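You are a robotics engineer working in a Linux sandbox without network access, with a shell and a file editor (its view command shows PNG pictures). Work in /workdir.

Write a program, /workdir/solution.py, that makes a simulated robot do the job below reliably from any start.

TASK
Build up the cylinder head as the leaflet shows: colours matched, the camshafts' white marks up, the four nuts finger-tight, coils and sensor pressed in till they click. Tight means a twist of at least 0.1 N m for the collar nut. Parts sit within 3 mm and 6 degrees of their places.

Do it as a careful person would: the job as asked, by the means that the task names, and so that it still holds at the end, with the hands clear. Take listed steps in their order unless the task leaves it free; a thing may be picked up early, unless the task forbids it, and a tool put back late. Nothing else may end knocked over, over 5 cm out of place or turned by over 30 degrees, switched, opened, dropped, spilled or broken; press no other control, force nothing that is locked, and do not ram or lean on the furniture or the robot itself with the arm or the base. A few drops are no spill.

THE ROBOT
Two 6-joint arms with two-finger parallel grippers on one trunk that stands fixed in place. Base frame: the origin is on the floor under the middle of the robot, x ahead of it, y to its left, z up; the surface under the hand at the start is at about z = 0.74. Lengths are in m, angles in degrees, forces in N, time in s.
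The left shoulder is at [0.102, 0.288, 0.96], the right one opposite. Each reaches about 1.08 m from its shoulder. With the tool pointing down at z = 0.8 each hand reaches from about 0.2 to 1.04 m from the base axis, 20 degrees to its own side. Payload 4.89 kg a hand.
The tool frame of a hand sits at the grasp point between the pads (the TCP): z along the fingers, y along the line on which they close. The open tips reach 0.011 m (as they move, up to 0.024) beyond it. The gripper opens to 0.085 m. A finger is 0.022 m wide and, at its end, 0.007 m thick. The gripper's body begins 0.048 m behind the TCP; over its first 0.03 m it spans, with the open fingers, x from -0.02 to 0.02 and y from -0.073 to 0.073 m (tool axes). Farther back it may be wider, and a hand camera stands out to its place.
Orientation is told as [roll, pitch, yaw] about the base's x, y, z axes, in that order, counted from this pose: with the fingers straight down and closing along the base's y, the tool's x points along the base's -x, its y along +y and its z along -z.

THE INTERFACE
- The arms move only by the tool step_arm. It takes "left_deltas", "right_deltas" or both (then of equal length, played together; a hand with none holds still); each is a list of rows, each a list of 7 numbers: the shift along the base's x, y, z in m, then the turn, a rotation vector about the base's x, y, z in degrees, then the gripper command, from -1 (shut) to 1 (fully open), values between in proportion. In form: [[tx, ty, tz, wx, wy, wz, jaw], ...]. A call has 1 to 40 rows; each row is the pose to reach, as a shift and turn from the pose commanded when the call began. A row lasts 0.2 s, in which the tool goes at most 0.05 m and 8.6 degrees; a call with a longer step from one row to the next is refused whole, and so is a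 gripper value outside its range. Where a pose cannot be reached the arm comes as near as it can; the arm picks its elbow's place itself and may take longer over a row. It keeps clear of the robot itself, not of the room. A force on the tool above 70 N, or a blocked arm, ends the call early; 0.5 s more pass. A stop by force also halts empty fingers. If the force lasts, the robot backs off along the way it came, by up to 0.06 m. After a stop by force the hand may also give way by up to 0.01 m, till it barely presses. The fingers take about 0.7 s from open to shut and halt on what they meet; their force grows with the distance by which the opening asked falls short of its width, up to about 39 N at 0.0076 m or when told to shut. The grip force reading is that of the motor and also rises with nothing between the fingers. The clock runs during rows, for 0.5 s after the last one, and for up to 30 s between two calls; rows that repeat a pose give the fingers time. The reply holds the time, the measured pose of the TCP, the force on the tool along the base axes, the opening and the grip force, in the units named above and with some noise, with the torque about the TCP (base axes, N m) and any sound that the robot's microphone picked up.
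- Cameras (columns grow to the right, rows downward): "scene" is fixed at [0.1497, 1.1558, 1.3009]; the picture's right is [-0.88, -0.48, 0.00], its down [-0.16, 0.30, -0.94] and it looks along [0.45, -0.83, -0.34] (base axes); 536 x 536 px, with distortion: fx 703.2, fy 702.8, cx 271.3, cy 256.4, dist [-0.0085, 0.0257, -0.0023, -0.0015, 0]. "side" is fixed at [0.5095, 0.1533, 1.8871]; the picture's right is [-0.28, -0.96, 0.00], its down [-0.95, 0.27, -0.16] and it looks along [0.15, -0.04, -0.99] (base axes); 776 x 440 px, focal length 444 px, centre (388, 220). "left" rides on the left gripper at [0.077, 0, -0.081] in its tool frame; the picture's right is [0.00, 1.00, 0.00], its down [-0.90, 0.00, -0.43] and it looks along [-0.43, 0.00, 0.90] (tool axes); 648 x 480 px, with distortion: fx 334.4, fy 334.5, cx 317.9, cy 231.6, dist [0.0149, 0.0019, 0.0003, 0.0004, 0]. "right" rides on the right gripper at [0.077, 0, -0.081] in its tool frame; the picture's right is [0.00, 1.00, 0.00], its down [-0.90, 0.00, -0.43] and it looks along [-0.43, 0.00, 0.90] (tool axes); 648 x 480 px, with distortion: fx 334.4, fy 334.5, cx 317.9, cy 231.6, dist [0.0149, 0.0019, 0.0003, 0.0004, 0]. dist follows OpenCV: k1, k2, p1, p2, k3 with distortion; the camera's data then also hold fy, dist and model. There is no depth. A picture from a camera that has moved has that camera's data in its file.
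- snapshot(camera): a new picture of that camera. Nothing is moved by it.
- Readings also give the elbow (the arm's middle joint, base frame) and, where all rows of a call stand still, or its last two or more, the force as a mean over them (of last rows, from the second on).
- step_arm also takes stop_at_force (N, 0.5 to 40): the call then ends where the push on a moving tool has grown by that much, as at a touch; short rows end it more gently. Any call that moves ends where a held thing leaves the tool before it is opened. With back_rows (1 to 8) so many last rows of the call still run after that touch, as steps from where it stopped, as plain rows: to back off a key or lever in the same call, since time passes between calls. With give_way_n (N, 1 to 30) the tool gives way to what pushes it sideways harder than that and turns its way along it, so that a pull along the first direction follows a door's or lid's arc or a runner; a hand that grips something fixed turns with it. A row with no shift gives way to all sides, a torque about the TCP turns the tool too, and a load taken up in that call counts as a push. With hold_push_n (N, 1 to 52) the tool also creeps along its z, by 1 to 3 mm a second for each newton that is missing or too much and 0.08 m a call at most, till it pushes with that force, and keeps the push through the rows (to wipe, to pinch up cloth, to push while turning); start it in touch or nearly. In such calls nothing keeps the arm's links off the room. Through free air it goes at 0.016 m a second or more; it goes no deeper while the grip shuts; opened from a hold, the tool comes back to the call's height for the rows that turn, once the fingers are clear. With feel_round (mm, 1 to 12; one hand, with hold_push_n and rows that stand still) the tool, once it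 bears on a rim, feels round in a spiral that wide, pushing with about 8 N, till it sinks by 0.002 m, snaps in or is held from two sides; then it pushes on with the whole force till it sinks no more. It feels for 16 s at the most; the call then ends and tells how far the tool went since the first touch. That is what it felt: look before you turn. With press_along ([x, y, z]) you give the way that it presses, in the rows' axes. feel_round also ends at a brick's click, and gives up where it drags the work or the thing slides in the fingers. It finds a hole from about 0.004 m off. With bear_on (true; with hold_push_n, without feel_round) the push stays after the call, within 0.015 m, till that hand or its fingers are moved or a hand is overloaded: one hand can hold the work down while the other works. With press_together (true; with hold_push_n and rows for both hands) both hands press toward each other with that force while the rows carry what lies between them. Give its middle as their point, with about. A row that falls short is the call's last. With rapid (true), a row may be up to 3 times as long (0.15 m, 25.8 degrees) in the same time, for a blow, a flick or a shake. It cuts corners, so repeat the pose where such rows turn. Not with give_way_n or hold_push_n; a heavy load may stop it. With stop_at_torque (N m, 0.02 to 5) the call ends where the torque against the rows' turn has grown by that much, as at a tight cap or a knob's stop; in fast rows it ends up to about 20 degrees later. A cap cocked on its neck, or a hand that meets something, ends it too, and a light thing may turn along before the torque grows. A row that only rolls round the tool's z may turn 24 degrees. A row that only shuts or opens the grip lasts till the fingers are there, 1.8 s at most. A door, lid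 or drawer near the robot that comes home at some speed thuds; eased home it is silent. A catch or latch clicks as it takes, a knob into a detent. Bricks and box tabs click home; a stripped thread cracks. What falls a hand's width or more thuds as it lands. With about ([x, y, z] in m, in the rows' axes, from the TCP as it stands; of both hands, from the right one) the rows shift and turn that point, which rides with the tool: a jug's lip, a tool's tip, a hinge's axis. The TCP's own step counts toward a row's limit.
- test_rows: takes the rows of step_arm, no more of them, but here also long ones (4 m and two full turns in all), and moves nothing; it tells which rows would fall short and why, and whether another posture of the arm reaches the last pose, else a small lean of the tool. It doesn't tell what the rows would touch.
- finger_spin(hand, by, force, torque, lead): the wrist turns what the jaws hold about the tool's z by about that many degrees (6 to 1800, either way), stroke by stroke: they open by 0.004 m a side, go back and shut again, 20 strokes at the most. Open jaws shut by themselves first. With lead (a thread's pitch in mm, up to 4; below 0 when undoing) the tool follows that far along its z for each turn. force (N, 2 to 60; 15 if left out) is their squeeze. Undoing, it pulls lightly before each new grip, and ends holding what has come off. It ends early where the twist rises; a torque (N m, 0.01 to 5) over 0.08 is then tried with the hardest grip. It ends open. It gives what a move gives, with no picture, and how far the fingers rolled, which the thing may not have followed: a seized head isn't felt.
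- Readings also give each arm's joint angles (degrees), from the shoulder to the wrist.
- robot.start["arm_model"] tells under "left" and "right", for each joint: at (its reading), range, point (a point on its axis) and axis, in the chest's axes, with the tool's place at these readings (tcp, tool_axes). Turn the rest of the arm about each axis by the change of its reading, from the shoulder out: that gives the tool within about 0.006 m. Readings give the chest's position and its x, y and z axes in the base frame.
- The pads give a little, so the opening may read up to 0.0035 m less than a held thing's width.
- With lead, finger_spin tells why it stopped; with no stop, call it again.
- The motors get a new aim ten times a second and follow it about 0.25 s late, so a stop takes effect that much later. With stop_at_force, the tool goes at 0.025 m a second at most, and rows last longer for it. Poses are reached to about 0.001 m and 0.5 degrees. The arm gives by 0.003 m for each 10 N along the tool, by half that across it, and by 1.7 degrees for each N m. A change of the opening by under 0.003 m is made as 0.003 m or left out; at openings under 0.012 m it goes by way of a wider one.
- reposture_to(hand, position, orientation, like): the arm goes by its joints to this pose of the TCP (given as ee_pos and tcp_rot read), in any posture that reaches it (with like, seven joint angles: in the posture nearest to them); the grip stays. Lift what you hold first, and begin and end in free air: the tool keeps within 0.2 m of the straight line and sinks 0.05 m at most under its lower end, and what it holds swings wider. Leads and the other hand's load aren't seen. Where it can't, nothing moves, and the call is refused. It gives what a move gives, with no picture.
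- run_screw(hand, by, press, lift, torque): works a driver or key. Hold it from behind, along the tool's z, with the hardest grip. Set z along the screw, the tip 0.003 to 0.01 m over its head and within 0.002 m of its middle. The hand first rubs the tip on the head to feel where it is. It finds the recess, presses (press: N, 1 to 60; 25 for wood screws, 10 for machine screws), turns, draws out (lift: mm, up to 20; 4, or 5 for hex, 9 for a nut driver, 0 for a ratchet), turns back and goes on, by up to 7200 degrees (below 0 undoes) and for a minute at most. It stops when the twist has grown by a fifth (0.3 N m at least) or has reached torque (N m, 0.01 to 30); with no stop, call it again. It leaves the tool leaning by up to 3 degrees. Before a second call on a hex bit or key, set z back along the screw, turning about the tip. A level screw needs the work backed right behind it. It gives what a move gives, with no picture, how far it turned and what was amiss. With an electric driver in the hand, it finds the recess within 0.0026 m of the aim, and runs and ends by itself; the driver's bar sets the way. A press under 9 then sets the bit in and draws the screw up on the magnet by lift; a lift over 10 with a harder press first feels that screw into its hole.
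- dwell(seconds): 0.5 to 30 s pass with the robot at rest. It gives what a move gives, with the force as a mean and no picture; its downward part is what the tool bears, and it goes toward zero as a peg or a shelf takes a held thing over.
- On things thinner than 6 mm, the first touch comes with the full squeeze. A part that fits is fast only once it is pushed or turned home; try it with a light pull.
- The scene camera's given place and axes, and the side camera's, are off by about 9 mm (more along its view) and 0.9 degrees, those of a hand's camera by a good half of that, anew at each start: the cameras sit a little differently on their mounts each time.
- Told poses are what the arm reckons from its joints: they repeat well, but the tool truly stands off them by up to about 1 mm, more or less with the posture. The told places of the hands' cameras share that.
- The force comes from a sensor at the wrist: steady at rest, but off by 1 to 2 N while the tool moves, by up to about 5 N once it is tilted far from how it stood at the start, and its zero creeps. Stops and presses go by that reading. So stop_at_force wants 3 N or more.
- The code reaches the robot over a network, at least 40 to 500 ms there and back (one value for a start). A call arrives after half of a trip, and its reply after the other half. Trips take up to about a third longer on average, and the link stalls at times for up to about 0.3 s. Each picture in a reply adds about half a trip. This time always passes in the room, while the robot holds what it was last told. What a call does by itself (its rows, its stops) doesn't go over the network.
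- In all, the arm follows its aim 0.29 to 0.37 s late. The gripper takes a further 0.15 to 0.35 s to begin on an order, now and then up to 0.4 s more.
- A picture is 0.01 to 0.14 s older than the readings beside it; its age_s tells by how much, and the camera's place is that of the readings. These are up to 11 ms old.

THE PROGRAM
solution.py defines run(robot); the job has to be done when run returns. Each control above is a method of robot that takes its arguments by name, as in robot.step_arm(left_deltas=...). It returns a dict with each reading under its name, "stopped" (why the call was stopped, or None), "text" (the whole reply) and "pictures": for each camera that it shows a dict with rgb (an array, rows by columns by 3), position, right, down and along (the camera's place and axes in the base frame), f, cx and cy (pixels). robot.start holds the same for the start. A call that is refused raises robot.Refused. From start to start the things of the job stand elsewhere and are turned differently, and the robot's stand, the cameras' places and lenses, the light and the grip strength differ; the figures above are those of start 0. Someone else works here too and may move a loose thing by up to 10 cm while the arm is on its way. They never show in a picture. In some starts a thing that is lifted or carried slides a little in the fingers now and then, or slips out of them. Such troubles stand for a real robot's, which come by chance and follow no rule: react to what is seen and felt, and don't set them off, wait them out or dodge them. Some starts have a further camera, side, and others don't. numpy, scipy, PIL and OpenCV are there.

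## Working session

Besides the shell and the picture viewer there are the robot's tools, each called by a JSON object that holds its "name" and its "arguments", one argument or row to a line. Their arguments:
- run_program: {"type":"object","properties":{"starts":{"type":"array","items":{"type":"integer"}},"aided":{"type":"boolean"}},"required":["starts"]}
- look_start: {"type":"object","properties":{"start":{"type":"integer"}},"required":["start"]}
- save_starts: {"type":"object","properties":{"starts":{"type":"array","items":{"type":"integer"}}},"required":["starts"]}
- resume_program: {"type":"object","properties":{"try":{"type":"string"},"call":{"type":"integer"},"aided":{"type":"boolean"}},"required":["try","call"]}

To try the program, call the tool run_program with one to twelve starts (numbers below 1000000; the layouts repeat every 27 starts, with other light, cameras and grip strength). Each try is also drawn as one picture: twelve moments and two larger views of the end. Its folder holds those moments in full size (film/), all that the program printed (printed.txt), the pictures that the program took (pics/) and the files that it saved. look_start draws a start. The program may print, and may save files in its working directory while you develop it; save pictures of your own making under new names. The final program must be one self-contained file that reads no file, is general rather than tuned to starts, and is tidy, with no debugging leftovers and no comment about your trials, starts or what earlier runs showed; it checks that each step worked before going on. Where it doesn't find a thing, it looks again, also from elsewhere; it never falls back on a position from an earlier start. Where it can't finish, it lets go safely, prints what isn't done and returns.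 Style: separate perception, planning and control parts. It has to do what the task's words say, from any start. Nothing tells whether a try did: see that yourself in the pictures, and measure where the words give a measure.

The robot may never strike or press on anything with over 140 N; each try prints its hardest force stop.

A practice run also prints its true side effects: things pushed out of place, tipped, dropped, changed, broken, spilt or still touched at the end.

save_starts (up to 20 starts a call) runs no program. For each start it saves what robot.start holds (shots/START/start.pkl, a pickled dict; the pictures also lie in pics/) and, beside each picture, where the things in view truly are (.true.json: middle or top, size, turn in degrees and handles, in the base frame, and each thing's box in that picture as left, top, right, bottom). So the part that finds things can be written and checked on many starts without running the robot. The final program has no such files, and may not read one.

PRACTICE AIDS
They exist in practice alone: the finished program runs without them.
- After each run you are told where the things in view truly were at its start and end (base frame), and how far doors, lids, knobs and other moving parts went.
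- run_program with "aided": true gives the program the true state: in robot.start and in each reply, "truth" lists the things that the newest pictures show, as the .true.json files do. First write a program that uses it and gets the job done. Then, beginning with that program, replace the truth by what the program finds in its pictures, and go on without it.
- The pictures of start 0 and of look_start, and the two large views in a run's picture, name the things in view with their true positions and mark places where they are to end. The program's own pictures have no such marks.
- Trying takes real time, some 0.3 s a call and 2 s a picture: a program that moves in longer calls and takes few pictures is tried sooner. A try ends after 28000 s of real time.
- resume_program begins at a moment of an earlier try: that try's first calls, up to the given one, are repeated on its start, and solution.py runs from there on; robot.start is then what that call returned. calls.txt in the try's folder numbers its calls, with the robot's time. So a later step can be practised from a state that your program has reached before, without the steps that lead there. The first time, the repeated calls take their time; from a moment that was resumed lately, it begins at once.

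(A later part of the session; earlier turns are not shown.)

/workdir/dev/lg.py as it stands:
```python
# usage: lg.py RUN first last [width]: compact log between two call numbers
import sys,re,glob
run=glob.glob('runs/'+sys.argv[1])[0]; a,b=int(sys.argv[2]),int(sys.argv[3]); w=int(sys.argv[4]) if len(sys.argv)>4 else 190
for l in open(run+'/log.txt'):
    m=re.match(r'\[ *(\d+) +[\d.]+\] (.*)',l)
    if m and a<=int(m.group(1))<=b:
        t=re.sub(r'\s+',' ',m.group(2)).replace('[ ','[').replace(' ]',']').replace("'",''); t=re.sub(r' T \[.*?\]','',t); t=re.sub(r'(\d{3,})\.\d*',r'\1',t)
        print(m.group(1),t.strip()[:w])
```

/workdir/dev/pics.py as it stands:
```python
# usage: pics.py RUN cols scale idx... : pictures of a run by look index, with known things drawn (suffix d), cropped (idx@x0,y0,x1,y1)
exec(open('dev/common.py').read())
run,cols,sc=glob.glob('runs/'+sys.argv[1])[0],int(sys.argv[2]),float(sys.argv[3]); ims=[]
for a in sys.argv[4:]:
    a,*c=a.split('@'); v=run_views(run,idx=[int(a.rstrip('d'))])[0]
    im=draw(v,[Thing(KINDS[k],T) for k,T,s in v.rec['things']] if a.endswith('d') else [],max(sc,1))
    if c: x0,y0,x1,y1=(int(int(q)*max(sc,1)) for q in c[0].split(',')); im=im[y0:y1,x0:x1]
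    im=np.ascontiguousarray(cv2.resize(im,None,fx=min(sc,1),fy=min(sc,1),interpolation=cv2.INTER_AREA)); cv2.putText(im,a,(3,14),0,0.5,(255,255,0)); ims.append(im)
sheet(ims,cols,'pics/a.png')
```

{"name": "run_program", "arguments": {
  "starts": [74,97,100,101,102,103,104,105,106,107,108,109]
}}

```text
start 74: the program ran to its end; ended at 897 s after 356 calls; force stops 0; side effects: none; picture: runs/019_start74/film.png
truly, at the start (base frame, m): red-dot tappet middle [0.722, 0.322, 0.752], turned -168.0 degrees; red-dot tappet middle [0.649, 0.094, 0.752], turned -90.0 degrees; red-dot tappet middle [0.76, 0.274, 0.752], turned -130.0 degrees; red-dot tappet middle [0.679, 0.027, 0.752], turned -5.0 degrees; red-band camshaft middle [0.907, 0.216, 0.771], turned -72.0 degrees; blue-dot tappet middle [0.793, 0.154, 0.752], turned -25.0 degrees; blue-dot tappet middle [0.717, 0.373, 0.752], turned -106.0 degrees; blue-dot tappet middle [0.947, -0.021, 0.752], turned 51.0 degrees; blue-dot tappet middle [0.717, 0.182, 0.752], turned 87.0 degrees; blue-band camshaft middle [0.976, 0.238, 0.771], turned -72.0 degrees; bearing bridge middle [0.768, -0.171, 0.75], turned -91.0 degrees; bearing bridge middle [0.977, -0.193, 0.75], turned -145.0 degrees; collar nut middle [0.695, 0.137, 0.747], turned 15.0 degrees; collar nut middle [0.658, -0.146, 0.747], turned 104.0 degrees; collar nut middle [0.706, -0.39, 0.747], turned -156.0 degrees; collar nut middle [0.709, -0.079, 0.747], turned -173.0 degrees
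truly, at the end (base frame, m): red-dot tappet middle [0.779, -0.053, 0.803], turned 130.0 degrees; red-dot tappet middle [0.779, -0.087, 0.803], turned -166.0 degrees; red-dot tappet middle [0.779, 0.003, 0.803], turned 168.0 degrees; red-dot tappet middle [0.779, 0.037, 0.803], turned -74.0 degrees; red-band camshaft middle [0.779, -0.033, 0.829], turned -90.0 degrees; blue-dot tappet middle [0.851, 0.037, 0.803], turned -104.0 degrees; blue-dot tappet middle [0.851, 0.003, 0.803], turned 167.0 degrees; blue-dot tappet middle [0.851, -0.053, 0.803], turned -6.0 degrees; blue-dot tappet middle [0.851, -0.087, 0.803], turned 138.0 degrees; blue-band camshaft middle [0.851, -0.032, 0.829], turned -90.0 degrees; bearing bridge middle [0.768, -0.171, 0.75], turned -91.0 degrees; bearing bridge middle [0.977, -0.193, 0.75], turned -145.0 degrees; collar nut middle [0.695, 0.137, 0.747], turned 15.0 degrees; collar nut middle [0.658, -0.146, 0.747], turned 104.0 degrees; collar nut middle [0.706, -0.39, 0.747], turned -156.0 degrees; collar nut middle [0.709, -0.079, 0.747], turned -173.0 degrees
SystemExit: stop

start 97: the program ran to its end; ended at 803 s after 345 calls; force stops 0; side effects: none; picture: runs/019_start97/film.png
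truly, at the start (base frame, m): red-dot tappet middle [0.573, 0.107, 0.752], turned 75.0 degrees; red-dot tappet middle [0.63, 0.179, 0.752], turned -104.0 degrees; red-dot tappet middle [0.54, 0.205, 0.752], turned -50.0 degrees; red-dot tappet middle [0.62, -0.136, 0.752], turned -66.0 degrees; red-band camshaft middle [0.584, 0.454, 0.759], turned -131.0 degrees; blue-dot tappet middle [0.555, 0.299, 0.752], turned 159.0 degrees; blue-dot tappet middle [0.952, 0.12, 0.752], turned -42.0 degrees; blue-dot tappet middle [0.844, 0.106, 0.752], turned -76.0 degrees; blue-dot tappet middle [0.553, -0.075, 0.752], turned 140.0 degrees; blue-band camshaft middle [0.817, 0.304, 0.771], turned -99.0 degrees; bearing bridge middle [0.673, -0.195, 0.75], turned -97.0 degrees; bearing bridge middle [0.818, -0.382, 0.75], turned 101.0 degrees; collar nut middle [0.841, 0.042, 0.747], turned 130.0 degrees; collar nut middle [0.545, -0.23, 0.747], turned 91.0 degrees; collar nut middle [0.895, -0.177, 0.747], turned 20.0 degrees; collar nut middle [0.605, -0.051, 0.747], turned 112.0 degrees
truly, at the end (base frame, m): red-dot tappet middle [0.679, 0.087, 0.803], turned 135.0 degrees; red-dot tappet middle [0.679, -0.037, 0.803], turned -80.0 degrees; red-dot tappet middle [0.679, -0.003, 0.803], turned -36.0 degrees; red-dot tappet middle [0.679, 0.053, 0.803], turned -22.0 degrees; red-band camshaft middle [0.679, 0.017, 0.829], turned -90.0 degrees; blue-dot tappet middle [0.751, -0.003, 0.803], turned 174.0 degrees; blue-dot tappet middle [0.751, 0.053, 0.803], turned -87.0 degrees; blue-dot tappet middle [0.751, 0.087, 0.803], turned -154.0 degrees; blue-dot tappet middle [0.751, -0.037, 0.803], turned -156.0 degrees; blue-band camshaft middle [0.751, 0.017, 0.829],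 turned -90.0 degrees; bearing bridge middle [0.673, -0.195, 0.75], turned -97.0 degrees; bearing bridge middle [0.818, -0.382, 0.75], turned 101.0 degrees; collar nut middle [0.916, 0.026, 0.747], turned 86.0 degrees; collar nut middle [0.545, -0.23, 0.747], turned 91.0 degrees; collar nut middle [0.895, -0.177, 0.747], turned 20.0 degrees; collar nut middle [0.605, -0.051, 0.747], turned 112.0 degrees
SystemExit: stop

start 100: the program ran to its end; ended at 1492 s after 547 calls; force stops 0; side effects: none; picture: runs/019_start100/film.png
truly, at the start (base frame, m): red-dot tappet middle [0.751, 0.247, 0.752], turned 63.0 degrees; red-dot tappet middle [0.722, 0.151, 0.752], turned -73.0 degrees; red-dot tappet middle [0.709, -0.038, 0.752], turned -90.0 degrees; red-dot tappet middle [0.682, -0.111, 0.752], turned -58.0 degrees; red-band camshaft middle [0.867, 0.246, 0.771], turned -88.0 degrees; blue-dot tappet middle [0.698, 0.045, 0.752], turned 65.0 degrees; blue-dot tappet middle [0.687, 0.208, 0.752], turned -178.0 degrees; blue-dot tappet middle [0.745, 0.337, 0.752], turned -53.0 degrees; blue-dot tappet middle [0.671, -0.206, 0.752], turned 174.0 degrees; blue-band camshaft middle [0.939, 0.249, 0.771], turned -88.0 degrees; bearing bridge middle [0.971, -0.005, 0.75], turned -121.0 degrees; bearing bridge middle [0.785, -0.412, 0.75], turned 85.0 degrees; collar nut middle [0.756, -0.178, 0.747], turned -3.0 degrees; collar nut middle [0.687, -0.466, 0.747], turned 41.0 degrees; collar nut middle [0.757, -0.269, 0.747], turned -21.0 degrees; collar nut middle [0.717, -0.26, 0.747], turned 63.0 degrees
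truly, at the end (base frame, m): red-dot tappet middle [0.779, 0.003, 0.803], turned 11.0 degrees; red-dot tappet middle [0.779, -0.087, 0.803], turned -20.0 degrees; red-dot tappet middle [0.779, 0.037, 0.803], turned 177.0 degrees; red-dot tappet middle [0.779, -0.053, 0.803], turned -93.0 degrees; red-band camshaft middle [0.854, 0.28, 0.759], turned -83.0 degrees; blue-dot tappet middle [0.851, 0.037, 0.803], turned -5.0 degrees; blue-dot tappet middle [0.851, 0.003, 0.803], turned 128.0 degrees; blue-dot tappet middle [0.851, -0.053, 0.803], turned -116.0 degrees; blue-dot tappet middle [0.851, -0.087, 0.803], turned -108.0 degrees; blue-band camshaft middle [0.851, -0.033, 0.829], turned -90.0 degrees; bearing bridge middle [1.017, 0.042, 0.75], turned -80.0 degrees; bearing bridge middle [0.785, -0.412, 0.75], turned 85.0 degrees; collar nut middle [0.756, -0.178, 0.747], turned -3.0 degrees; collar nut middle [0.687, -0.466, 0.747], turned 41.0 degrees; collar nut middle [0.757, -0.269, 0.747], turned -21.0 degrees; collar nut middle [0.717, -0.26, 0.747], turned 63.0 degrees
SystemExit: time cap

start 101: the program ran to its end; ended at 834 s after 338 calls; force stops 0; side effects: none; picture: runs/019_start101/film.png
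truly, at the start (base frame, m): red-dot tappet middle [0.722, 0.322, 0.752], turned -168.0 degrees; red-dot tappet middle [0.649, 0.094, 0.752], turned -90.0 degrees; red-dot tappet middle [0.76, 0.274, 0.752], turned -130.0 degrees; red-dot tappet middle [0.679, 0.027, 0.752], turned -5.0 degrees; red-band camshaft middle [0.907, 0.216, 0.771], turned -72.0 degrees; blue-dot tappet middle [0.793, 0.154, 0.752], turned -25.0 degrees; blue-dot tappet middle [0.717, 0.373, 0.752], turned -106.0 degrees; blue-dot tappet middle [0.947, -0.021, 0.752], turned 51.0 degrees; blue-dot tappet middle [0.717, 0.182, 0.752], turned 87.0 degrees; blue-band camshaft middle [0.976, 0.238, 0.771], turned -72.0 degrees; bearing bridge middle [0.768, -0.171, 0.75], turned -91.0 degrees; bearing bridge middle [0.977, -0.193, 0.75], turned -145.0 degrees; collar nut middle [0.695, 0.137, 0.747], turned 15.0 degrees; collar nut middle [0.658, -0.146, 0.747], turned 104.0 degrees; collar nut middle [0.706, -0.39, 0.747], turned -156.0 degrees; collar nut middle [0.709, -0.079, 0.747], turned -173.0 degrees
truly, at the end (base frame, m): red-dot tappet middle [0.779, -0.053, 0.803], turned 129.0 degrees; red-dot tappet middle [0.779, -0.087, 0.803], turned -159.0 degrees; red-dot tappet middle [0.779, 0.003, 0.803], turned 166.0 degrees; red-dot tappet middle [0.779, 0.037, 0.803], turned -73.0 degrees; red-band camshaft middle [0.779, -0.034, 0.829], turned -90.0 degrees; blue-dot tappet middle [0.851, 0.037, 0.803], turned -98.0 degrees; blue-dot tappet middle [0.851, 0.003, 0.803], turned -171.0 degrees; blue-dot tappet middle [0.851, -0.053, 0.803], turned -172.0 degrees; blue-dot tappet middle [0.851, -0.087, 0.803], turned -42.0 degrees; blue-band camshaft middle [0.851, -0.033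, 0.829], turned -90.0 degrees; bearing bridge middle [0.768, -0.171, 0.75], turned -91.0 degrees; bearing bridge middle [0.977, -0.193, 0.75], turned -145.0 degrees; collar nut middle [0.695, 0.137, 0.747], turned 15.0 degrees; collar nut middle [0.658, -0.146, 0.747], turned 104.0 degrees; collar nut middle [0.706, -0.39, 0.747], turned -156.0 degrees; collar nut middle [0.709, -0.079, 0.747], turned -173.0 degrees
SystemExit: stop

start 102: the program ran to its end; ended at 1464 s after 557 calls; force stops 0; side effects: none; picture: runs/019_start102/film.png
truly, at the start (base frame, m): red-dot tappet middle [0.644, 0.053, 0.752], turned 111.0 degrees; red-dot tappet middle [0.999, 0.161, 0.752], turned -172.0 degrees; red-dot tappet middle [1.001, 0.09, 0.752], turned 64.0 degrees; red-dot tappet middle [0.735, 0.132, 0.752], turned 174.0 degrees; red-band camshaft middle [0.854, 0.192, 0.771], turned -90.0 degrees; blue-dot tappet middle [0.975, -0.037, 0.752], turned -69.0 degrees; blue-dot tappet middle [0.668, 0.169, 0.752], turned -175.0 degrees; blue-dot tappet middle [0.737, 0.219, 0.752], turned 97.0 degrees; blue-dot tappet middle [0.745, 0.294, 0.752], turned -100.0 degrees; blue-band camshaft middle [0.926, 0.192, 0.771], turned -90.0 degrees; bearing bridge middle [0.793, -0.524, 0.75], turned 36.0 degrees; bearing bridge middle [0.868, -0.268, 0.75], turned 141.0 degrees; collar nut middle [0.754, -0.262, 0.747], turned -158.0 degrees; collar nut middle [0.971, -0.371, 0.747], turned 65.0 degrees; collar nut middle [0.629, -0.129, 0.747], turned -59.0 degrees; collar nut middle [1.028, -0.362, 0.747], turned 174.0 degrees
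truly, at the end (base frame, m): red-dot tappet middle [0.779, -0.013, 0.803], turned 170.0 degrees; red-dot tappet middle [0.779, -0.047, 0.803], turned 133.0 degrees; red-dot tappet middle [0.779, -0.103, 0.803], turned 99.0 degrees; red-dot tappet middle [0.779, -0.137, 0.803], turned -119.0 degrees; red-band camshaft middle [0.779, -0.084, 0.829], turned -90.0 degrees; blue-dot tappet middle [0.851, -0.103, 0.803], turned -43.0 degrees; blue-dot tappet middle [0.851, -0.137, 0.803], turned -125.0 degrees; blue-dot tappet middle [0.851, -0.013, 0.803], turned 9.0 degrees; blue-dot tappet middle [0.851, -0.047, 0.803], turned 160.0 degrees; blue-band camshaft middle [0.851, -0.083, 0.829], turned -90.0 degrees; bearing bridge middle [0.793, -0.524, 0.75], turned 36.0 degrees; bearing bridge middle [0.868, -0.268, 0.75], turned 141.0 degrees; collar nut middle [0.754, -0.262, 0.747], turned -158.0 degrees; collar nut middle [0.971, -0.371, 0.747], turned 65.0 degrees; collar nut middle [0.629, -0.129, 0.747], turned -59.0 degrees; collar nut middle [1.028, -0.362, 0.747], turned 174.0 degrees
SystemExit: stop

start 103: the program ran to its end; ended at 1279 s after 425 calls; force stops 0; side effects: th cam red on the floor; th coil0 on the floor; picture: runs/019_start103/film.png
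truly, at the start (base frame, m): red-dot tappet middle [0.588, 0.263, 0.752], turned 27.0 degrees; red-dot tappet middle [0.563, 0.035, 0.752], turned -119.0 degrees; red-dot tappet middle [0.541, 0.314, 0.752], turned 17.0 degrees; red-dot tappet middle [0.58, 0.402, 0.752], turned -95.0 degrees; red-band camshaft middle [0.778, 0.303, 0.771], turned -104.0 degrees; blue-dot tappet middle [0.605, 0.209, 0.752], turned -113.0 degrees; blue-dot tappet middle [0.661, 0.215, 0.752], turned -49.0 degrees; blue-dot tappet middle [0.644, 0.294, 0.752], turned -88.0 degrees; blue-dot tappet middle [0.552, 0.093, 0.752], turned -107.0 degrees; blue-band camshaft middle [0.9, 0.242, 0.759], turned 81.0 degrees; bearing bridge middle [0.86, -0.033, 0.75], turned -158.0 degrees; bearing bridge middle [0.906, -0.35, 0.75], turned -179.0 degrees; collar nut middle [0.676, -0.368, 0.747], turned -135.0 degrees; collar nut middle [0.567, -0.385, 0.747], turned 25.0 degrees; collar nut middle [0.879, -0.186, 0.747], turned -73.0 degrees; collar nut middle [0.763, -0.39, 0.747], turned 128.0 degrees
truly, at the end (base frame, m): red-dot tappet middle [0.679, -0.037, 0.803], turned -58.0 degrees; red-dot tappet middle [0.679, 0.087, 0.803], turned 174.0 degrees; red-dot tappet middle [0.679, 0.053, 0.803], turned -39.0 degrees; red-dot tappet middle [0.679, -0.003, 0.803], turned -174.0 degrees; red-band camshaft middle [0.37, 0.184, 0.019], turned 52.0 degrees; blue-dot tappet middle [0.751, -0.003, 0.803], turned -176.0 degrees; blue-dot tappet middle [0.751, 0.053, 0.803], turned -104.0 degrees; blue-dot tappet middle [0.751, -0.037, 0.803], turned 178.0 degrees; blue-dot tappet middle [0.751, 0.087, 0.803], turned 171.0 degrees; blue-band camshaft middle [0.751, 0.017, 0.829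], turned -90.0 degrees; bearing bridge middle [0.86, -0.033, 0.75], turned -158.0 degrees; bearing bridge middle [0.906, -0.35, 0.75], turned -179.0 degrees; collar nut middle [0.676, -0.368, 0.747], turned -135.0 degrees; collar nut middle [0.567, -0.385, 0.747], turned 25.0 degrees; collar nut middle [0.879, -0.186, 0.747], turned -73.0 degrees; collar nut middle [0.763, -0.39, 0.747], turned 128.0 degrees
SystemExit: stop

start 104: the program ran to its end; ended at 1502 s after 544 calls; force stops 0; side effects: none; picture: runs/019_start104/film.png
truly, at the start (base frame, m): red-dot tappet middle [0.666, 0.254, 0.752], turned -42.0 degrees; red-dot tappet middle [0.732, 0.269, 0.752], turned -85.0 degrees; red-dot tappet middle [0.927, 0.094, 0.752], turned 24.0 degrees; red-dot tappet middle [0.665, 0.162, 0.752], turned 2.0 degrees; red-band camshaft middle [0.855, 0.301, 0.771], turned -96.0 degrees; blue-dot tappet middle [0.629, 0.395, 0.752], turned -7.0 degrees; blue-dot tappet middle [0.629, -0.015, 0.752], turned -124.0 degrees; blue-dot tappet middle [0.754, 0.408, 0.752], turned 40.0 degrees; blue-dot tappet middle [0.835, -0.158, 0.752], turned -75.0 degrees; blue-band camshaft middle [0.927, 0.293, 0.771], turned -96.0 degrees; bearing bridge middle [0.729, -0.407, 0.75], turned -56.0 degrees; bearing bridge middle [0.947, -0.099, 0.75], turned 147.0 degrees; collar nut middle [0.737, -0.185, 0.747], turned 14.0 degrees; collar nut middle [0.87, -0.234, 0.747], turned 118.0 degrees; collar nut middle [0.702, 0.076, 0.747], turned 32.0 degrees; collar nut middle [0.706, -0.294, 0.747], turned -166.0 degrees
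truly, at the end (base frame, m): red-dot tappet middle [0.779, 0.053, 0.803], turned -102.0 degrees; red-dot tappet middle [0.779, -0.037, 0.803], turned -169.0 degrees; red-dot tappet middle [0.779, 0.087, 0.803], turned 116.0 degrees; red-dot tappet middle [0.779, -0.003, 0.803], turned -44.0 degrees; red-band camshaft middle [0.779, 0.017, 0.829], turned -90.0 degrees; blue-dot tappet middle [0.851, -0.003, 0.803], turned -84.0 degrees; blue-dot tappet middle [0.851, -0.037, 0.803], turned -57.0 degrees; blue-dot tappet middle [0.851, 0.053, 0.803], turned -49.0 degrees; blue-dot tappet middle [0.851, 0.087, 0.803], turned 45.0 degrees; blue-band camshaft middle [0.851, 0.016, 0.829], turned -90.0 degrees; bearing bridge middle [0.729, -0.407, 0.75], turned -56.0 degrees; bearing bridge middle [0.992, -0.139, 0.75], turned 86.0 degrees; collar nut middle [0.737, -0.185, 0.747], turned 14.0 degrees; collar nut middle [0.87, -0.234, 0.747], turned 118.0 degrees; collar nut middle [0.701, 0.084, 0.747], turned 17.0 degrees; collar nut middle [0.706, -0.294, 0.747], turned -166.0 degrees
SystemExit: stop

start 105: the program ran to its end; ended at 969 s after 374 calls; force stops 0; side effects: none; picture: runs/019_start105/film.png
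truly, at the start (base frame, m): red-dot tappet middle [0.591, 0.11, 0.752], turned 178.0 degrees; red-dot tappet middle [0.561, 0.257, 0.752], turned -144.0 degrees; red-dot tappet middle [0.608, -0.27, 0.752], turned 178.0 degrees; red-dot tappet middle [0.538, 0.021, 0.752], turned 39.0 degrees; red-band camshaft middle [0.751, 0.15, 0.771], turned -91.0 degrees; blue-dot tappet middle [0.566, -0.089, 0.752], turned -39.0 degrees; blue-dot tappet middle [0.655, 0.059, 0.752], turned -72.0 degrees; blue-dot tappet middle [0.531, -0.038, 0.752], turned -176.0 degrees; blue-dot tappet middle [0.556, -0.26, 0.752], turned -89.0 degrees; blue-band camshaft middle [0.899, 0.071, 0.759], turned -87.0 degrees; bearing bridge middle [0.844, -0.344, 0.75], turned -70.0 degrees; bearing bridge middle [0.854, -0.136, 0.75], turned -175.0 degrees; collar nut middle [0.533, -0.448, 0.747], turned -56.0 degrees; collar nut middle [0.618, -0.484, 0.747], turned -126.0 degrees; collar nut middle [0.741, -0.34, 0.747], turned 154.0 degrees; collar nut middle [0.655, -0.292, 0.747], turned -93.0 degrees
truly, at the end (base frame, m): red-dot tappet middle [0.679, -0.097, 0.803], turned -159.0 degrees; red-dot tappet middle [0.679, -0.153, 0.803], turned -131.0 degrees; red-dot tappet middle [0.679, -0.063, 0.803], turned -98.0 degrees; red-dot tappet middle [0.679, -0.187, 0.803], turned 103.0 degrees; red-band camshaft middle [0.679, -0.133, 0.829], turned -90.0 degrees; blue-dot tappet middle [0.751, -0.063, 0.803], turned 37.0 degrees; blue-dot tappet middle [0.751, -0.187, 0.803], turned -15.0 degrees; blue-dot tappet middle [0.751, -0.097, 0.803], turned -146.0 degrees; blue-dot tappet middle [0.751, -0.153, 0.803], turned -26.0 degrees; blue-band camshaft middle [0.751, -0.133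, 0.829], turned -90.0 degrees; bearing bridge middle [0.844, -0.344, 0.75], turned -70.0 degrees; bearing bridge middle [0.882, -0.137, 0.75], turned 173.0 degrees; collar nut middle [0.533, -0.448, 0.747], turned -56.0 degrees; collar nut middle [0.618, -0.484, 0.747], turned -126.0 degrees; collar nut middle [0.741, -0.34, 0.747], turned 154.0 degrees; collar nut middle [0.655, -0.292, 0.747], turned -93.0 degrees
SystemExit: stop

start 106: the program ran to its end; ended at 743 s after 324 calls; force stops 0; side effects: none; picture: runs/019_start106/film.png
truly, at the start (base frame, m): red-dot tappet middle [0.611, 0.01, 0.752], turned -36.0 degrees; red-dot tappet middle [0.656, 0.06, 0.752], turned 140.0 degrees; red-dot tappet middle [0.707, -0.034, 0.752], turned -9.0 degrees; red-dot tappet middle [0.996, 0.019, 0.752], turned 13.0 degrees; red-band camshaft middle [1.006, 0.194, 0.759], turned 84.0 degrees; blue-dot tappet middle [0.729, 0.316, 0.752], turned 109.0 degrees; blue-dot tappet middle [0.663, 0.157, 0.752], turned 100.0 degrees; blue-dot tappet middle [0.617, 0.291, 0.752], turned 151.0 degrees; blue-dot tappet middle [0.615, -0.138, 0.752], turned 37.0 degrees; blue-band camshaft middle [0.805, 0.39, 0.758], turned 171.0 degrees; bearing bridge middle [0.865, -0.205, 0.75], turned -90.0 degrees; bearing bridge middle [0.737, -0.24, 0.75], turned 1.0 degrees; collar nut middle [0.655, -0.42, 0.747], turned -153.0 degrees; collar nut middle [0.667, -0.17, 0.747], turned -80.0 degrees; collar nut middle [0.604, -0.217, 0.747], turned 136.0 degrees; collar nut middle [0.963, -0.261, 0.747], turned -162.0 degrees
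truly, at the end (base frame, m): red-dot tappet middle [0.779, 0.003, 0.803], turned -77.0 degrees; red-dot tappet middle [0.779, -0.087, 0.803], turned 81.0 degrees; red-dot tappet middle [0.779, 0.037, 0.803], turned -100.0 degrees; red-dot tappet middle [0.779, -0.053, 0.803], turned 3.0 degrees; red-band camshaft middle [0.779, -0.034, 0.829], turned -90.0 degrees; blue-dot tappet middle [0.851, 0.003, 0.803], turned 37.0 degrees; blue-dot tappet middle [0.851, -0.087, 0.803], turned -25.0 degrees; blue-dot tappet middle [0.851, -0.053, 0.803], turned 88.0 degrees; blue-dot tappet middle [0.851, 0.037, 0.803], turned -18.0 degrees; blue-band camshaft middle [0.851, -0.033, 0.829], turned -90.0 degrees; bearing bridge middle [0.865, -0.205, 0.75], turned -90.0 degrees; bearing bridge middle [0.737, -0.24, 0.75], turned 1.0 degrees; collar nut middle [0.655, -0.42, 0.747], turned -153.0 degrees; collar nut middle [0.667, -0.17, 0.747], turned -80.0 degrees; collar nut middle [0.604, -0.217, 0.747], turned 136.0 degrees; collar nut middle [0.963, -0.261, 0.747], turned -162.0 degrees
SystemExit: stop

start 107: the program ran to its end; ended at 978 s after 369 calls; force stops 0; side effects: none; picture: runs/019_start107/film.png
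truly, at the start (base frame, m): red-dot tappet middle [0.503, 0.147, 0.752], turned -74.0 degrees; red-dot tappet middle [0.646, 0.148, 0.752], turned -150.0 degrees; red-dot tappet middle [0.489, 0.203, 0.752], turned 82.0 degrees; red-dot tappet middle [0.488, 0.004, 0.752], turned -44.0 degrees; red-band camshaft middle [0.746, 0.24, 0.771], turned -94.0 degrees; blue-dot tappet middle [0.573, 0.265, 0.752], turned 75.0 degrees; blue-dot tappet middle [0.804, 0.056, 0.752], turned -129.0 degrees; blue-dot tappet middle [0.515, 0.335, 0.752], turned -72.0 degrees; blue-dot tappet middle [0.613, 0.348, 0.752], turned 50.0 degrees; blue-band camshaft middle [0.818, 0.235, 0.771], turned -94.0 degrees; bearing bridge middle [0.803, -0.132, 0.75], turned 177.0 degrees; bearing bridge middle [0.554, -0.008, 0.75], turned -16.0 degrees; collar nut middle [0.849, 0.001, 0.747], turned -18.0 degrees; collar nut middle [0.789, -0.444, 0.747], turned 178.0 degrees; collar nut middle [0.854, -0.421, 0.747], turned 33.0 degrees; collar nut middle [0.501, -0.273, 0.747], turned -36.0 degrees
truly, at the end (base frame, m): red-dot tappet middle [0.629, 0.003, 0.803], turned -57.0 degrees; red-dot tappet middle [0.629, 0.037, 0.803], turned -97.0 degrees; red-dot tappet middle [0.629, -0.053, 0.803], turned 91.0 degrees; red-dot tappet middle [0.629, -0.087, 0.803], turned 4.0 degrees; red-band camshaft middle [0.629, -0.033, 0.829], turned -90.0 degrees; blue-dot tappet middle [0.701, -0.087, 0.803], turned -10.0 degrees; blue-dot tappet middle [0.701, 0.037, 0.803], turned -66.0 degrees; blue-dot tappet middle [0.701, -0.053, 0.803], turned -137.0 degrees; blue-dot tappet middle [0.701, 0.003, 0.803], turned 55.0 degrees; blue-band camshaft middle [0.701, -0.033, 0.829], turned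 -90.0 degrees; bearing bridge middle [0.844, -0.14, 0.75], turned 165.0 degrees; bearing bridge middle [0.554, -0.008, 0.75], turned -16.0 degrees; collar nut middle [0.849, 0.001, 0.747], turned -18.0 degrees; collar nut middle [0.789, -0.444, 0.747], turned 178.0 degrees; collar nut middle [0.854, -0.421, 0.747], turned 33.0 degrees; collar nut middle [0.501, -0.273, 0.747], turned -36.0 degrees
SystemExit: stop

start 108: the program ran to its end; ended at 781 s after 327 calls; force stops 0; side effects: none; picture: runs/019_start108/film.png
truly, at the start (base frame, m): red-dot tappet middle [0.651, 0.185, 0.752], turned 75.0 degrees; red-dot tappet middle [0.661, 0.016, 0.752], turned 11.0 degrees; red-dot tappet middle [0.622, 0.405, 0.752], turned 56.0 degrees; red-dot tappet middle [0.704, 0.218, 0.752], turned -57.0 degrees; red-band camshaft middle [0.783, 0.305, 0.771], turned -89.0 degrees; blue-dot tappet middle [0.682, 0.331, 0.752], turned 171.0 degrees; blue-dot tappet middle [0.593, 0.116, 0.752], turned -51.0 degrees; blue-dot tappet middle [0.635, -0.077, 0.752], turned -2.0 degrees; blue-dot tappet middle [0.626, 0.353, 0.752], turned -116.0 degrees; blue-band camshaft middle [0.855, 0.306, 0.771], turned -89.0 degrees; bearing bridge middle [0.79, -0.2, 0.75], turned -98.0 degrees; bearing bridge middle [1.009, -0.29, 0.75], turned 139.0 degrees; collar nut middle [0.636, -0.193, 0.747], turned -139.0 degrees; collar nut middle [0.925, 0.041, 0.747], turned -25.0 degrees; collar nut middle [0.932, -0.07, 0.747], turned -103.0 degrees; collar nut middle [0.87, -0.365, 0.747], turned -38.0 degrees
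truly, at the end (base frame, m): red-dot tappet middle [0.729, -0.037, 0.803], turned 131.0 degrees; red-dot tappet middle [0.729, 0.087, 0.803], turned 99.0 degrees; red-dot tappet middle [0.729, -0.003, 0.803], turned -26.0 degrees; red-dot tappet middle [0.729, 0.053, 0.803], turned -109.0 degrees; red-band camshaft middle [0.729, 0.017, 0.829], turned -90.0 degrees; blue-dot tappet middle [0.801, 0.053, 0.803], turned 110.0 degrees; blue-dot tappet middle [0.801, -0.037, 0.803], turned 7.0 degrees; blue-dot tappet middle [0.801, 0.087, 0.803], turned 69.0 degrees; blue-dot tappet middle [0.801, -0.003, 0.803], turned 174.0 degrees; blue-band camshaft middle [0.801, 0.017, 0.829], turned -90.0 degrees; bearing bridge middle [0.79, -0.2, 0.75], turned -98.0 degrees; bearing bridge middle [1.009, -0.29, 0.75], turned 139.0 degrees; collar nut middle [0.636, -0.193, 0.747], turned -139.0 degrees; collar nut middle [0.925, 0.041, 0.747], turned -25.0 degrees; collar nut middle [0.932, -0.07, 0.747], turned -103.0 degrees; collar nut middle [0.87, -0.365, 0.747], turned -38.0 degrees
SystemExit: stop

start 109: the program ran to its end; ended at 1014 s after 356 calls; force stops 0; side effects: none; picture: runs/019_start109/film.png
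truly, at the start (base frame, m): red-dot tappet middle [0.542, 0.276, 0.752], turned -25.0 degrees; red-dot tappet middle [0.61, 0.111, 0.752], turned -70.0 degrees; red-dot tappet middle [0.584, 0.052, 0.752], turned -17.0 degrees; red-dot tappet middle [0.536, -0.08, 0.752], turned -82.0 degrees; red-band camshaft middle [0.857, 0.05, 0.759], turned -83.0 degrees; blue-dot tappet middle [0.649, 0.198, 0.752], turned 85.0 degrees; blue-dot tappet middle [0.546, 0.175, 0.752], turned 150.0 degrees; blue-dot tappet middle [0.585, -0.014, 0.752], turned -172.0 degrees; blue-dot tappet middle [0.521, 0.022, 0.752], turned -6.0 degrees; blue-band camshaft middle [0.789, 0.338, 0.764], turned 3.0 degrees; bearing bridge middle [0.795, -0.195, 0.75], turned 125.0 degrees; bearing bridge middle [0.59, -0.277, 0.75], turned -5.0 degrees; collar nut middle [0.665, -0.137, 0.747], turned 38.0 degrees; collar nut middle [0.642, -0.371, 0.747], turned 47.0 degrees; collar nut middle [0.881, -0.095, 0.747], turned 162.0 degrees; collar nut middle [0.686, -0.178, 0.747], turned -119.0 degrees
truly, at the end (base frame, m): red-dot tappet middle [0.679, 0.053, 0.803], turned -87.0 degrees; red-dot tappet middle [0.679, -0.003, 0.803], turned -57.0 degrees; red-dot tappet middle [0.679, 0.087, 0.803], turned -78.0 degrees; red-dot tappet middle [0.679, -0.037, 0.803], turned -139.0 degrees; red-band camshaft middle [0.679, 0.017, 0.829], turned -90.0 degrees; blue-dot tappet middle [0.751, -0.037, 0.803], turned 6.0 degrees; blue-dot tappet middle [0.751, -0.003, 0.803], turned 108.0 degrees; blue-dot tappet middle [0.751, 0.087, 0.803], turned 131.0 degrees; blue-dot tappet middle [0.751, 0.053, 0.803], turned -53.0 degrees; blue-band camshaft middle [0.751, 0.017, 0.829], turned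 -90.0 degrees; bearing bridge middle [0.795, -0.195, 0.75], turned 125.0 degrees; bearing bridge middle [0.59, -0.277, 0.75], turned -5.0 degrees; collar nut middle [0.665, -0.137, 0.747], turned 38.0 degrees; collar nut middle [0.642, -0.371, 0.747], turned 47.0 degrees; collar nut middle [0.881, -0.095, 0.747], turned 162.0 degrees; collar nut middle [0.686, -0.178, 0.747], turned -119.0 degrees
SystemExit: stop
```

```bash
cd /workdir; for s in 100 102 103 104; do echo "=== $s"; python3 dev/lg.py 019_start$s 150 999 130 | grep -E "== .*cam|TROUBLE|FOUND|FORCED|MISSED|SHOVE|GAVE|ODD|TRUE UP|leant|roll " | grep -v "was not where" | cut -c1-110 | head -32; done
```

```text
=== 100
155 FOUND red tappet [641 -231 752] [1. 0. 0.03] 0.64 stage 0
232 == blue camshaft left cost 4.0 final True lean 1 0 to [1. 0. 0.]
242 FORCED DROP blue camshaft at height 111
242 TROUBLE forced
257 FOUND blue camshaft [951 78.57 774] [0.45 0.89 -0.02] 0.61 stage 0
261 SHOVE blue camshaft [951 78.65 774] [77.66 101 0.] left 0.0 15
285 FOUND blue camshaft [1031 132 773] [0.15 0.99 -0.03] 0.62 stage 0
313 FOUND bridge [1017 41.94 749] [0.01 0. 1.] 0.9 stage 0
320 == blue camshaft left cost 6.3 final False lean 36 20 to [-0.17 0.99 0.]
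339 == blue camshaft left cost 5.7 final False lean 8 30 to [0.26 0.97 -0.]
358 == blue camshaft left cost 5.4 final False lean 14 15 to [0.26 0.97 0.01]
377 == blue camshaft left cost 6.9 final False lean 0 25 to [0.64 0.77 -0.01]
396 == blue camshaft left cost 5.4 final False lean 1 46 to [1. 0. 0.08]
414 == blue camshaft left cost 4.0 final True lean 9 0 to [1. 0. 0.]
428 roll 4.2878559080999175
434 roll 4.061406770106971
434 TRUE UP 4.061406770106971 stroke 4.1 opening 0.057 leans [3. 1.06]
448 roll 0.6115326169036743
452 == red camshaft left cost 2.4 final True lean 26 16 to [1. 0. 0.]
462 FORCED DROP red camshaft at height 98
462 TROUBLE forced
464 TROUBLE the left arm did not get to its pose (stopped in row 20 (left hand): the held thing left the tool;
532 TROUBLE a red camshaft cant be found
=== 102
251 == blue camshaft left cost 0.8 final False lean 0 5 to [1. 0. 0.08]
261 FORCED DROP blue camshaft at height 30
261 TROUBLE forced
273 FOUND blue camshaft [745 163 759] [-0.98 -0.16 0.08] 0.67 stage 0
279 == blue camshaft left cost 8.1 final False lean 36 35 to [-0.17 -0.99 0.]
299 == blue camshaft left cost 5.9 final False lean 8 30 to [0.26 -0.97 -0.]
318 == blue camshaft left cost 6.6 final False lean 12 10 to [0.26 -0.97 0.]
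339 == blue camshaft left cost 4.1 final False lean 28 34 to [1. 0. 0.08]
368 FOUND blue camshaft [729 102 759] [-0.67 -0.74 0.08] 0.67 stage 0
375 == blue camshaft left cost 6.5 final False lean 9 22 to [-0.17 -0.98 0.]
395 == blue camshaft left cost 5.9 final False lean 5 30 to [0.26 -0.97 -0.]
414 == blue camshaft left cost 5.8 final False lean 3 25 to [0.64 -0.77 -0.]
434 == blue camshaft left cost 5.2 final False lean 2 46 to [1. 0. 0.08]
451 == blue camshaft right cost 2.9 final True lean 6 11 to [1. 0. 0.]
464 roll 2.001320100128643
480 FOUND red camshaft [852 193 772] [1. -0.03 0.01] 0.56 stage 0
484 == red camshaft left cost 2.3 final True lean 17 16 to [1. 0. 0.]
494 FORCED DROP red camshaft at height 105
494 TROUBLE forced
509 FOUND red camshaft [792 86.51 804] [0.12 -0.84 0.53] 0.63 stage 0
523 == red camshaft right cost 4.7 final False lean 58 34 to [1. 0. 0.]
540 == red camshaft left cost 2.8 final True lean 14 10 to [1. 0. 0.]
557 roll 0.8161695234699162
=== 103
224 == blue camshaft left cost 2.1 final True lean 7 16 to [1. 0. 0.]
234 FORCED DROP blue camshaft at height 112
234 TROUBLE forced
270 FOUND blue camshaft [848 83.62 799] [0.95 -0.08 -0.31] 0.48 stage 1
274 == blue camshaft left cost 2.6 final True lean 19 17 to [1. 0. 0.]
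290 roll 0.07377640677289195
295 == red camshaft left cost 2.3 final True lean 17 16 to [1. 0. 0.]
305 FORCED DROP red camshaft at height 90
305 TROUBLE forced
361 TROUBLE a red camshaft cant be found
425 TROUBLE a red camshaft cant be found
425 TROUBLE the red camshaft could not be fitted: a red camshaft cant be found
425 GAVE UP the red camshaft could not be fitted: a red camshaft cant be found
=== 104
222 FOUND red tappet [665 162 751] [-0.01 -0.02 1.] 0.77 stage 0
222 TROUBLE a red tappet had to be looked for
248 == blue camshaft left cost 3.5 final True lean 1 0 to [1. 0. 0.]
258 FORCED DROP blue camshaft at height 111
258 TROUBLE forced
272 FOUND blue camshaft [932 69.68 758] [-0.97 -0.21 0.08] 0.62 stage 0
276 SHOVE blue camshaft [932 69.53 758] [38.33 -11.43 0.] left 0.028 9
297 FOUND blue camshaft [969 58.37 758] [-0.98 -0.2 0.08] 0.64 stage 0
303 == blue camshaft left cost 7.2 final False lean 16 25 to [-0.57 -0.82 -0.]
323 == blue camshaft left cost 5.7 final False lean 2 30 to [0.26 -0.97 0.]
342 == blue camshaft left cost 6.7 final False lean 9 30 to [0.26 -0.97 0.]
361 == blue camshaft left cost 5.6 final False lean 6 15 to [0.26 -0.97 0.]
380 == blue camshaft left cost 7.0 final False lean 6 11 to [0.64 -0.77 0.]
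402 == blue camshaft left cost 6.0 final False lean 24 25 to [0.64 -0.77 -0.]
422 == blue camshaft left cost 6.2 final False lean 6 11 to [0.64 -0.76 -0.]
444 == blue camshaft left cost 3.3 final False lean 28 24 to [1. 0. 0.08]
461 == blue camshaft left cost 3.3 final True lean 6 5 to [1. 0. 0.]
478 roll 0.4971169574285419
483 == red camshaft left cost 2.3 final True lean 16 16 to [1. 0. 0.]
493 FORCED DROP red camshaft at height 111
493 TROUBLE forced
506 FOUND red camshaft [674 34.95 758] [0.59 -0.8 0.08] 0.56 stage 0
513 == red camshaft left cost 3.6 final False lean 39 17 to [1. -0. 0.]
530 == red camshaft left cost 2.3 final True lean 15 16 to [1. 0. 0.]
544 roll 2.5687460649579865
```

```bash
cd /workdir; python3 dev/lg.py 019_start100 452 560 170 | grep -v "^[0-9]* \. [lr] [0-9]* \[.*w 8[45]\|track\|sits" | cut -c1-170 | head -64; python3 dev/lg.py 019_start104 297 465 130 | grep -E "==|inspected blue|in hand|last look" | cut -c1-100
```

```text
452 . look left 125
452 inspected red camshaft [904 263 771] [0.98 -0.17 -0.01]
452 == red camshaft left cost 2.4 final True lean 26 16 to [1. 0. 0.]
453 . l 1 [906 297 907] [-6.9 -12.3 -59.3] F [0.6 -1.6 0.2] w 33.8 0.1
454 . l 8 [887 262 832] [25.8 0.6 -68.3] F [0. -1.2 -1.2] w 33.8 0.1
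455 . look left 126
455 last look [-1.42 -0.34 -0.1]
456 . l 8 {stop_at_force: 5} [892 265 789] [25.7 0.6 -68.3] F [0.5 -1.6 -1.1] w 33.8 0.0
457 . l 1 [892 265 789] [25.7 0.5 -68.1] F [0.9 -1.1 -0.8] w 18.7 39.0
458 . l 5 {stop_at_force: 30} [892 264 801] [25.9 0.8 -68.3] F [1.1 0. -5.8] w 18.7 39.1
459 . l 20 [813 92.9 889] [16. -0.1 -89.9] F [1.6 -0.3 -5.3] w 18.7 38.8
460 . l 4 [803 31.8 883] [16. -0.1 -89.9] F [0.6 -0.5 -0.4] w 25.6 0.6
461 . l 4 [804 32.3 912] [15.8 -0.2 -89.8] F [1. 0.3 -4.9] w 25.2 0.0
462 . l 1 [803 32. 913] [15.7 -0.4 -89.8] F [1.1 -1. -2.] w 24.1 32.7
462 FORCED DROP red camshaft at height 98
462 TROUBLE forced
463 . l 1 [804 32.2 913] [15.7 -0.4 -89.8] F [0.8 -0.5 -2.1] w 24.1 32.3
464 . l 26 [841 229 813] [16.1 0.2 -75.7] F [1.5 -1.3 -0.6] w 0.0 31.1 stopped in row 20 (left hand): the held thing left the tool; the commanded pose is now the measured
464 TROUBLE the left arm did not get to its pose (stopped in row 20 (left hand): the held thing left the tool; the commanded pose is now the measured one)
464 DROPPED red camshaft [847 224 794]
465 . l 5 [841 229 861] [16.1 0.2 -75.8] F [0.9 -1.4 -1.] w 0.0 31.0
468 . look left 127
470 . look left 128
472 . look left 129
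472 CANDIDATE red camshaft [769 -32.2 828] [1. -0. 0.02] 0.32
474 . look left 130
476 . look left 131
478 . look left 132
478 CANDIDATE red camshaft [858 289 777] [-1. -0. -0.08] 0.28
478 CANDIDATE red camshaft [778 -33.96 827] [1. 0. 0.01] 0.27
480 . look left 133
483 . look right 134
485 . look right 135
487 . look right 136
489 . look right 137
491 . look right 138
494 . look left 139
496 . look left 140
498 . look left 141
502 . look right 142
504 . look right 143
506 . look right 144
506 CANDIDATE red camshaft [858 289 777] [-1. 0. -0.08] 0.27
506 CANDIDATE red camshaft [779 -31.48 826] [1. -0. -0.02] 0.26
508 . look right 145
510 . look right 146
514 . look left 147
518 . look right 148
520 . look right 149
522 . look right 150
524 . look right 151
526 . look right 152
528 . look right 153
532 . look left 154
532 CANDIDATE red camshaft [858 289 777] [-1. 0. -0.08] 0.27
532 CANDIDATE red camshaft [779 -32.21 826] [-1. 0. 0.02] 0.26
532 TROUBLE a red camshaft cant be found
534 . look left 155
537 . look right 156
539 . look right 157
539 CANDIDATE red camshaft [762 47.65 856] [-0.93 0. 0.37] 0.2
542 . look left 158
544 . look left 159
546 . look left 160
303 inspected blue camshaft [969 58.2 758] [-0.96 -0.26 0.08]
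303 == blue camshaft left cost 7.2 final False lean 16 25 to [-0.57 -0.82 -0.]
306 last look [0.21 -0.06 -0.12]
312 in hand [0.25 0.08 -0.37 -0. -0.43 -0.17] q 0.69 106 47 wide [0.26 0.08 -0.42 -0.02 -0.48 -0.18]
323 inspected blue camshaft [928 308 771] [-0.29 -0.96 0.]
323 == blue camshaft left cost 5.7 final False lean 2 30 to [0.26 -0.97 0.]
326 last look [0.01 -0.26 -0.33]
331 in hand [-0.13 0.13 -0.43 0. -0.39 -0.16] q 0.69 103 45 wide [-0.09 0.13 -0.5 0.01 -0.39 -0.16] 
342 inspected blue camshaft [927 308 771] [-0.41 -0.91 0.01]
342 == blue camshaft left cost 6.7 final False lean 9 30 to [0.26 -0.97 0.]
345 last look [-0.07 -0.12 -0.01]
350 in hand [0.18 0.14 0.42 0. -0.25 -0.17] q 0.71 104 48 wide [0.16 0.15 0.48 0.01 -0.27 -0.18] 0.7
361 inspected blue camshaft [927 308 771] [-0.1 -1. 0.01]
361 == blue camshaft left cost 5.6 final False lean 6 15 to [0.26 -0.97 0.]
364 last look [-0.13 -0.14 -0.03]
369 in hand [0.25 0.05 0.18 0. -0.14 -0.22] q 0.64 106 42 wide [-0. 0.06 0.45 0.01 -0.07 -0.22] 0.67
380 inspected blue camshaft [926 308 771] [0.48 -0.88 0.01]
380 == blue camshaft left cost 7.0 final False lean 6 11 to [0.64 -0.77 0.]
384 last look [0.17 0.03 -0.2]
390 in hand [0.18 0.17 0.28 0.01 -1.17 -0.22] q 0.68 89 38 wide [-0.67 0.2 1.27 0.03 -2.52 -0.38] 0.
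402 inspected blue camshaft [925 296 770] [-0.15 -0.99 0.]
402 == blue camshaft left cost 6.0 final False lean 24 25 to [0.64 -0.77 -0.]
405 last look [-0.02 0.05 0.17]
411 in hand [-0.01 0.08 -0.09 0. -0.07 -0.01] q 0.66 101 41 wide [0.66 0.09 -0.96 0.01 -0.18 -0.01] 
422 inspected blue camshaft [925 307 771] [0.55 -0.84 0.]
422 == blue camshaft left cost 6.2 final False lean 6 11 to [0.64 -0.76 -0.]
426 last look [0.08 0.16 -0.21]
432 in hand [-0.26 0.18 0.11 0.01 -1.76 -0.44] q 0.65 89 36 wide [-0.45 0.17 0.31 0.02 -2.32 -0.45] 
444 inspected blue camshaft [923 296 771] [0.61 -0.79 0.01]
444 == blue camshaft left cost 3.3 final False lean 28 24 to [1. 0. 0.08]
447 last look [0.17 0.02 -0.11]
452 in hand [-0.2 0.26 0.55 0.01 0.66 -0.03] q 0.59 95 32 wide [-0.24 0.28 0.64 0.03 0.62 -0.04] 0.6
461 inspected blue camshaft [724 313 758] [0.98 -0.16 0.08]
461 == blue camshaft left cost 3.3 final True lean 6 5 to [1. 0. 0.]
464 last look [-0.07 -0. 0.08]
```

```bash
cd /workdir; python3 dev/pics.py 019_start100 2 1 127d 128d 129 131d; python3 dev/lg.py 019_start104 323 345 150 | grep "^[0-9]* \. [lr]" | cut -c1-120
```

```text
323 . look left 92
324 . l 1 [907 281 908] [-8.1 -11.4 81.] F [1. 0.3 0.4] w 34.3 0.1
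325 . l 5 [928 302 830] [1.7 -0.3 84.] F [-0.3 -0.5 0.5] w 34.3 0.1
326 . look left 93
327 . l 8 {stop_at_force: 5} [928 301 788] [1.6 -0.4 84.] F [0.1 -1. 0.9] w 34.3 0.1
328 . l 1 [928 301 788] [1.6 -0.4 84.] F [-0.2 -0.9 1.2] w 18.8 39.3
329 . l 5 {stop_at_force: 30} [927 301 800] [1.8 -0.1 84.] F [0.4 -0.7 -4.9] w 18.8 39.5
330 . l 9 [916 302 806] [-29.8 -0.1 83.9] F [0.8 -0.5 -3.8] w 18.8 39.2
331 . look left 94
332 . l 2 [916 303 791] [-30. 0.2 83.9] F [0.8 -0.7 -4.] w 18.8 38.7
333 . l 12 {stop_at_force: 3.5} [917 303 787] [-30. 0.1 83.9] F [1.4 -0.2 -3.1] w 18.8 39.1 stopped in row 6 (left hand)
334 . l 1 [916 303 788] [-30. 0.1 83.9] F [1.3 -0.5 0.7] w 22.1 0.1
335 . l 4 [907 303 831] [-30. 0.1 83.9] F [0.8 -1. -0.1] w 22.1 0.0
336 . l 1 [907 303 831] [-30. 0.1 83.9] F [0.9 -0.7 -0.2] w 84.8 0.1
337 . l 6 [870 329 892] [-8.1 11.6 99.3] F [0.6 -0.9 0.1] w 84.8 0.1
338 . look left 95
339 . l 5 [931 373 896] [5.2 27.8 101] F [-1.6 -0.6 -0.2] w 84.8 0.1
340 . look left 96
341 . l 9 [906 282 909] [-8. -11.3 80.8] F [1.4 0.2 0.3] w 84.8 0.0
342 . look left 97
343 . l 1 [906 282 909] [-8. -11.3 80.9] F [1.1 0. 0.4] w 34.0 0.0
344 . l 6 [925 302 830] [8.8 -0.5 83.9] F [0.1 -0.7 0.8] w 34.0 0.1
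345 . look left 98
```

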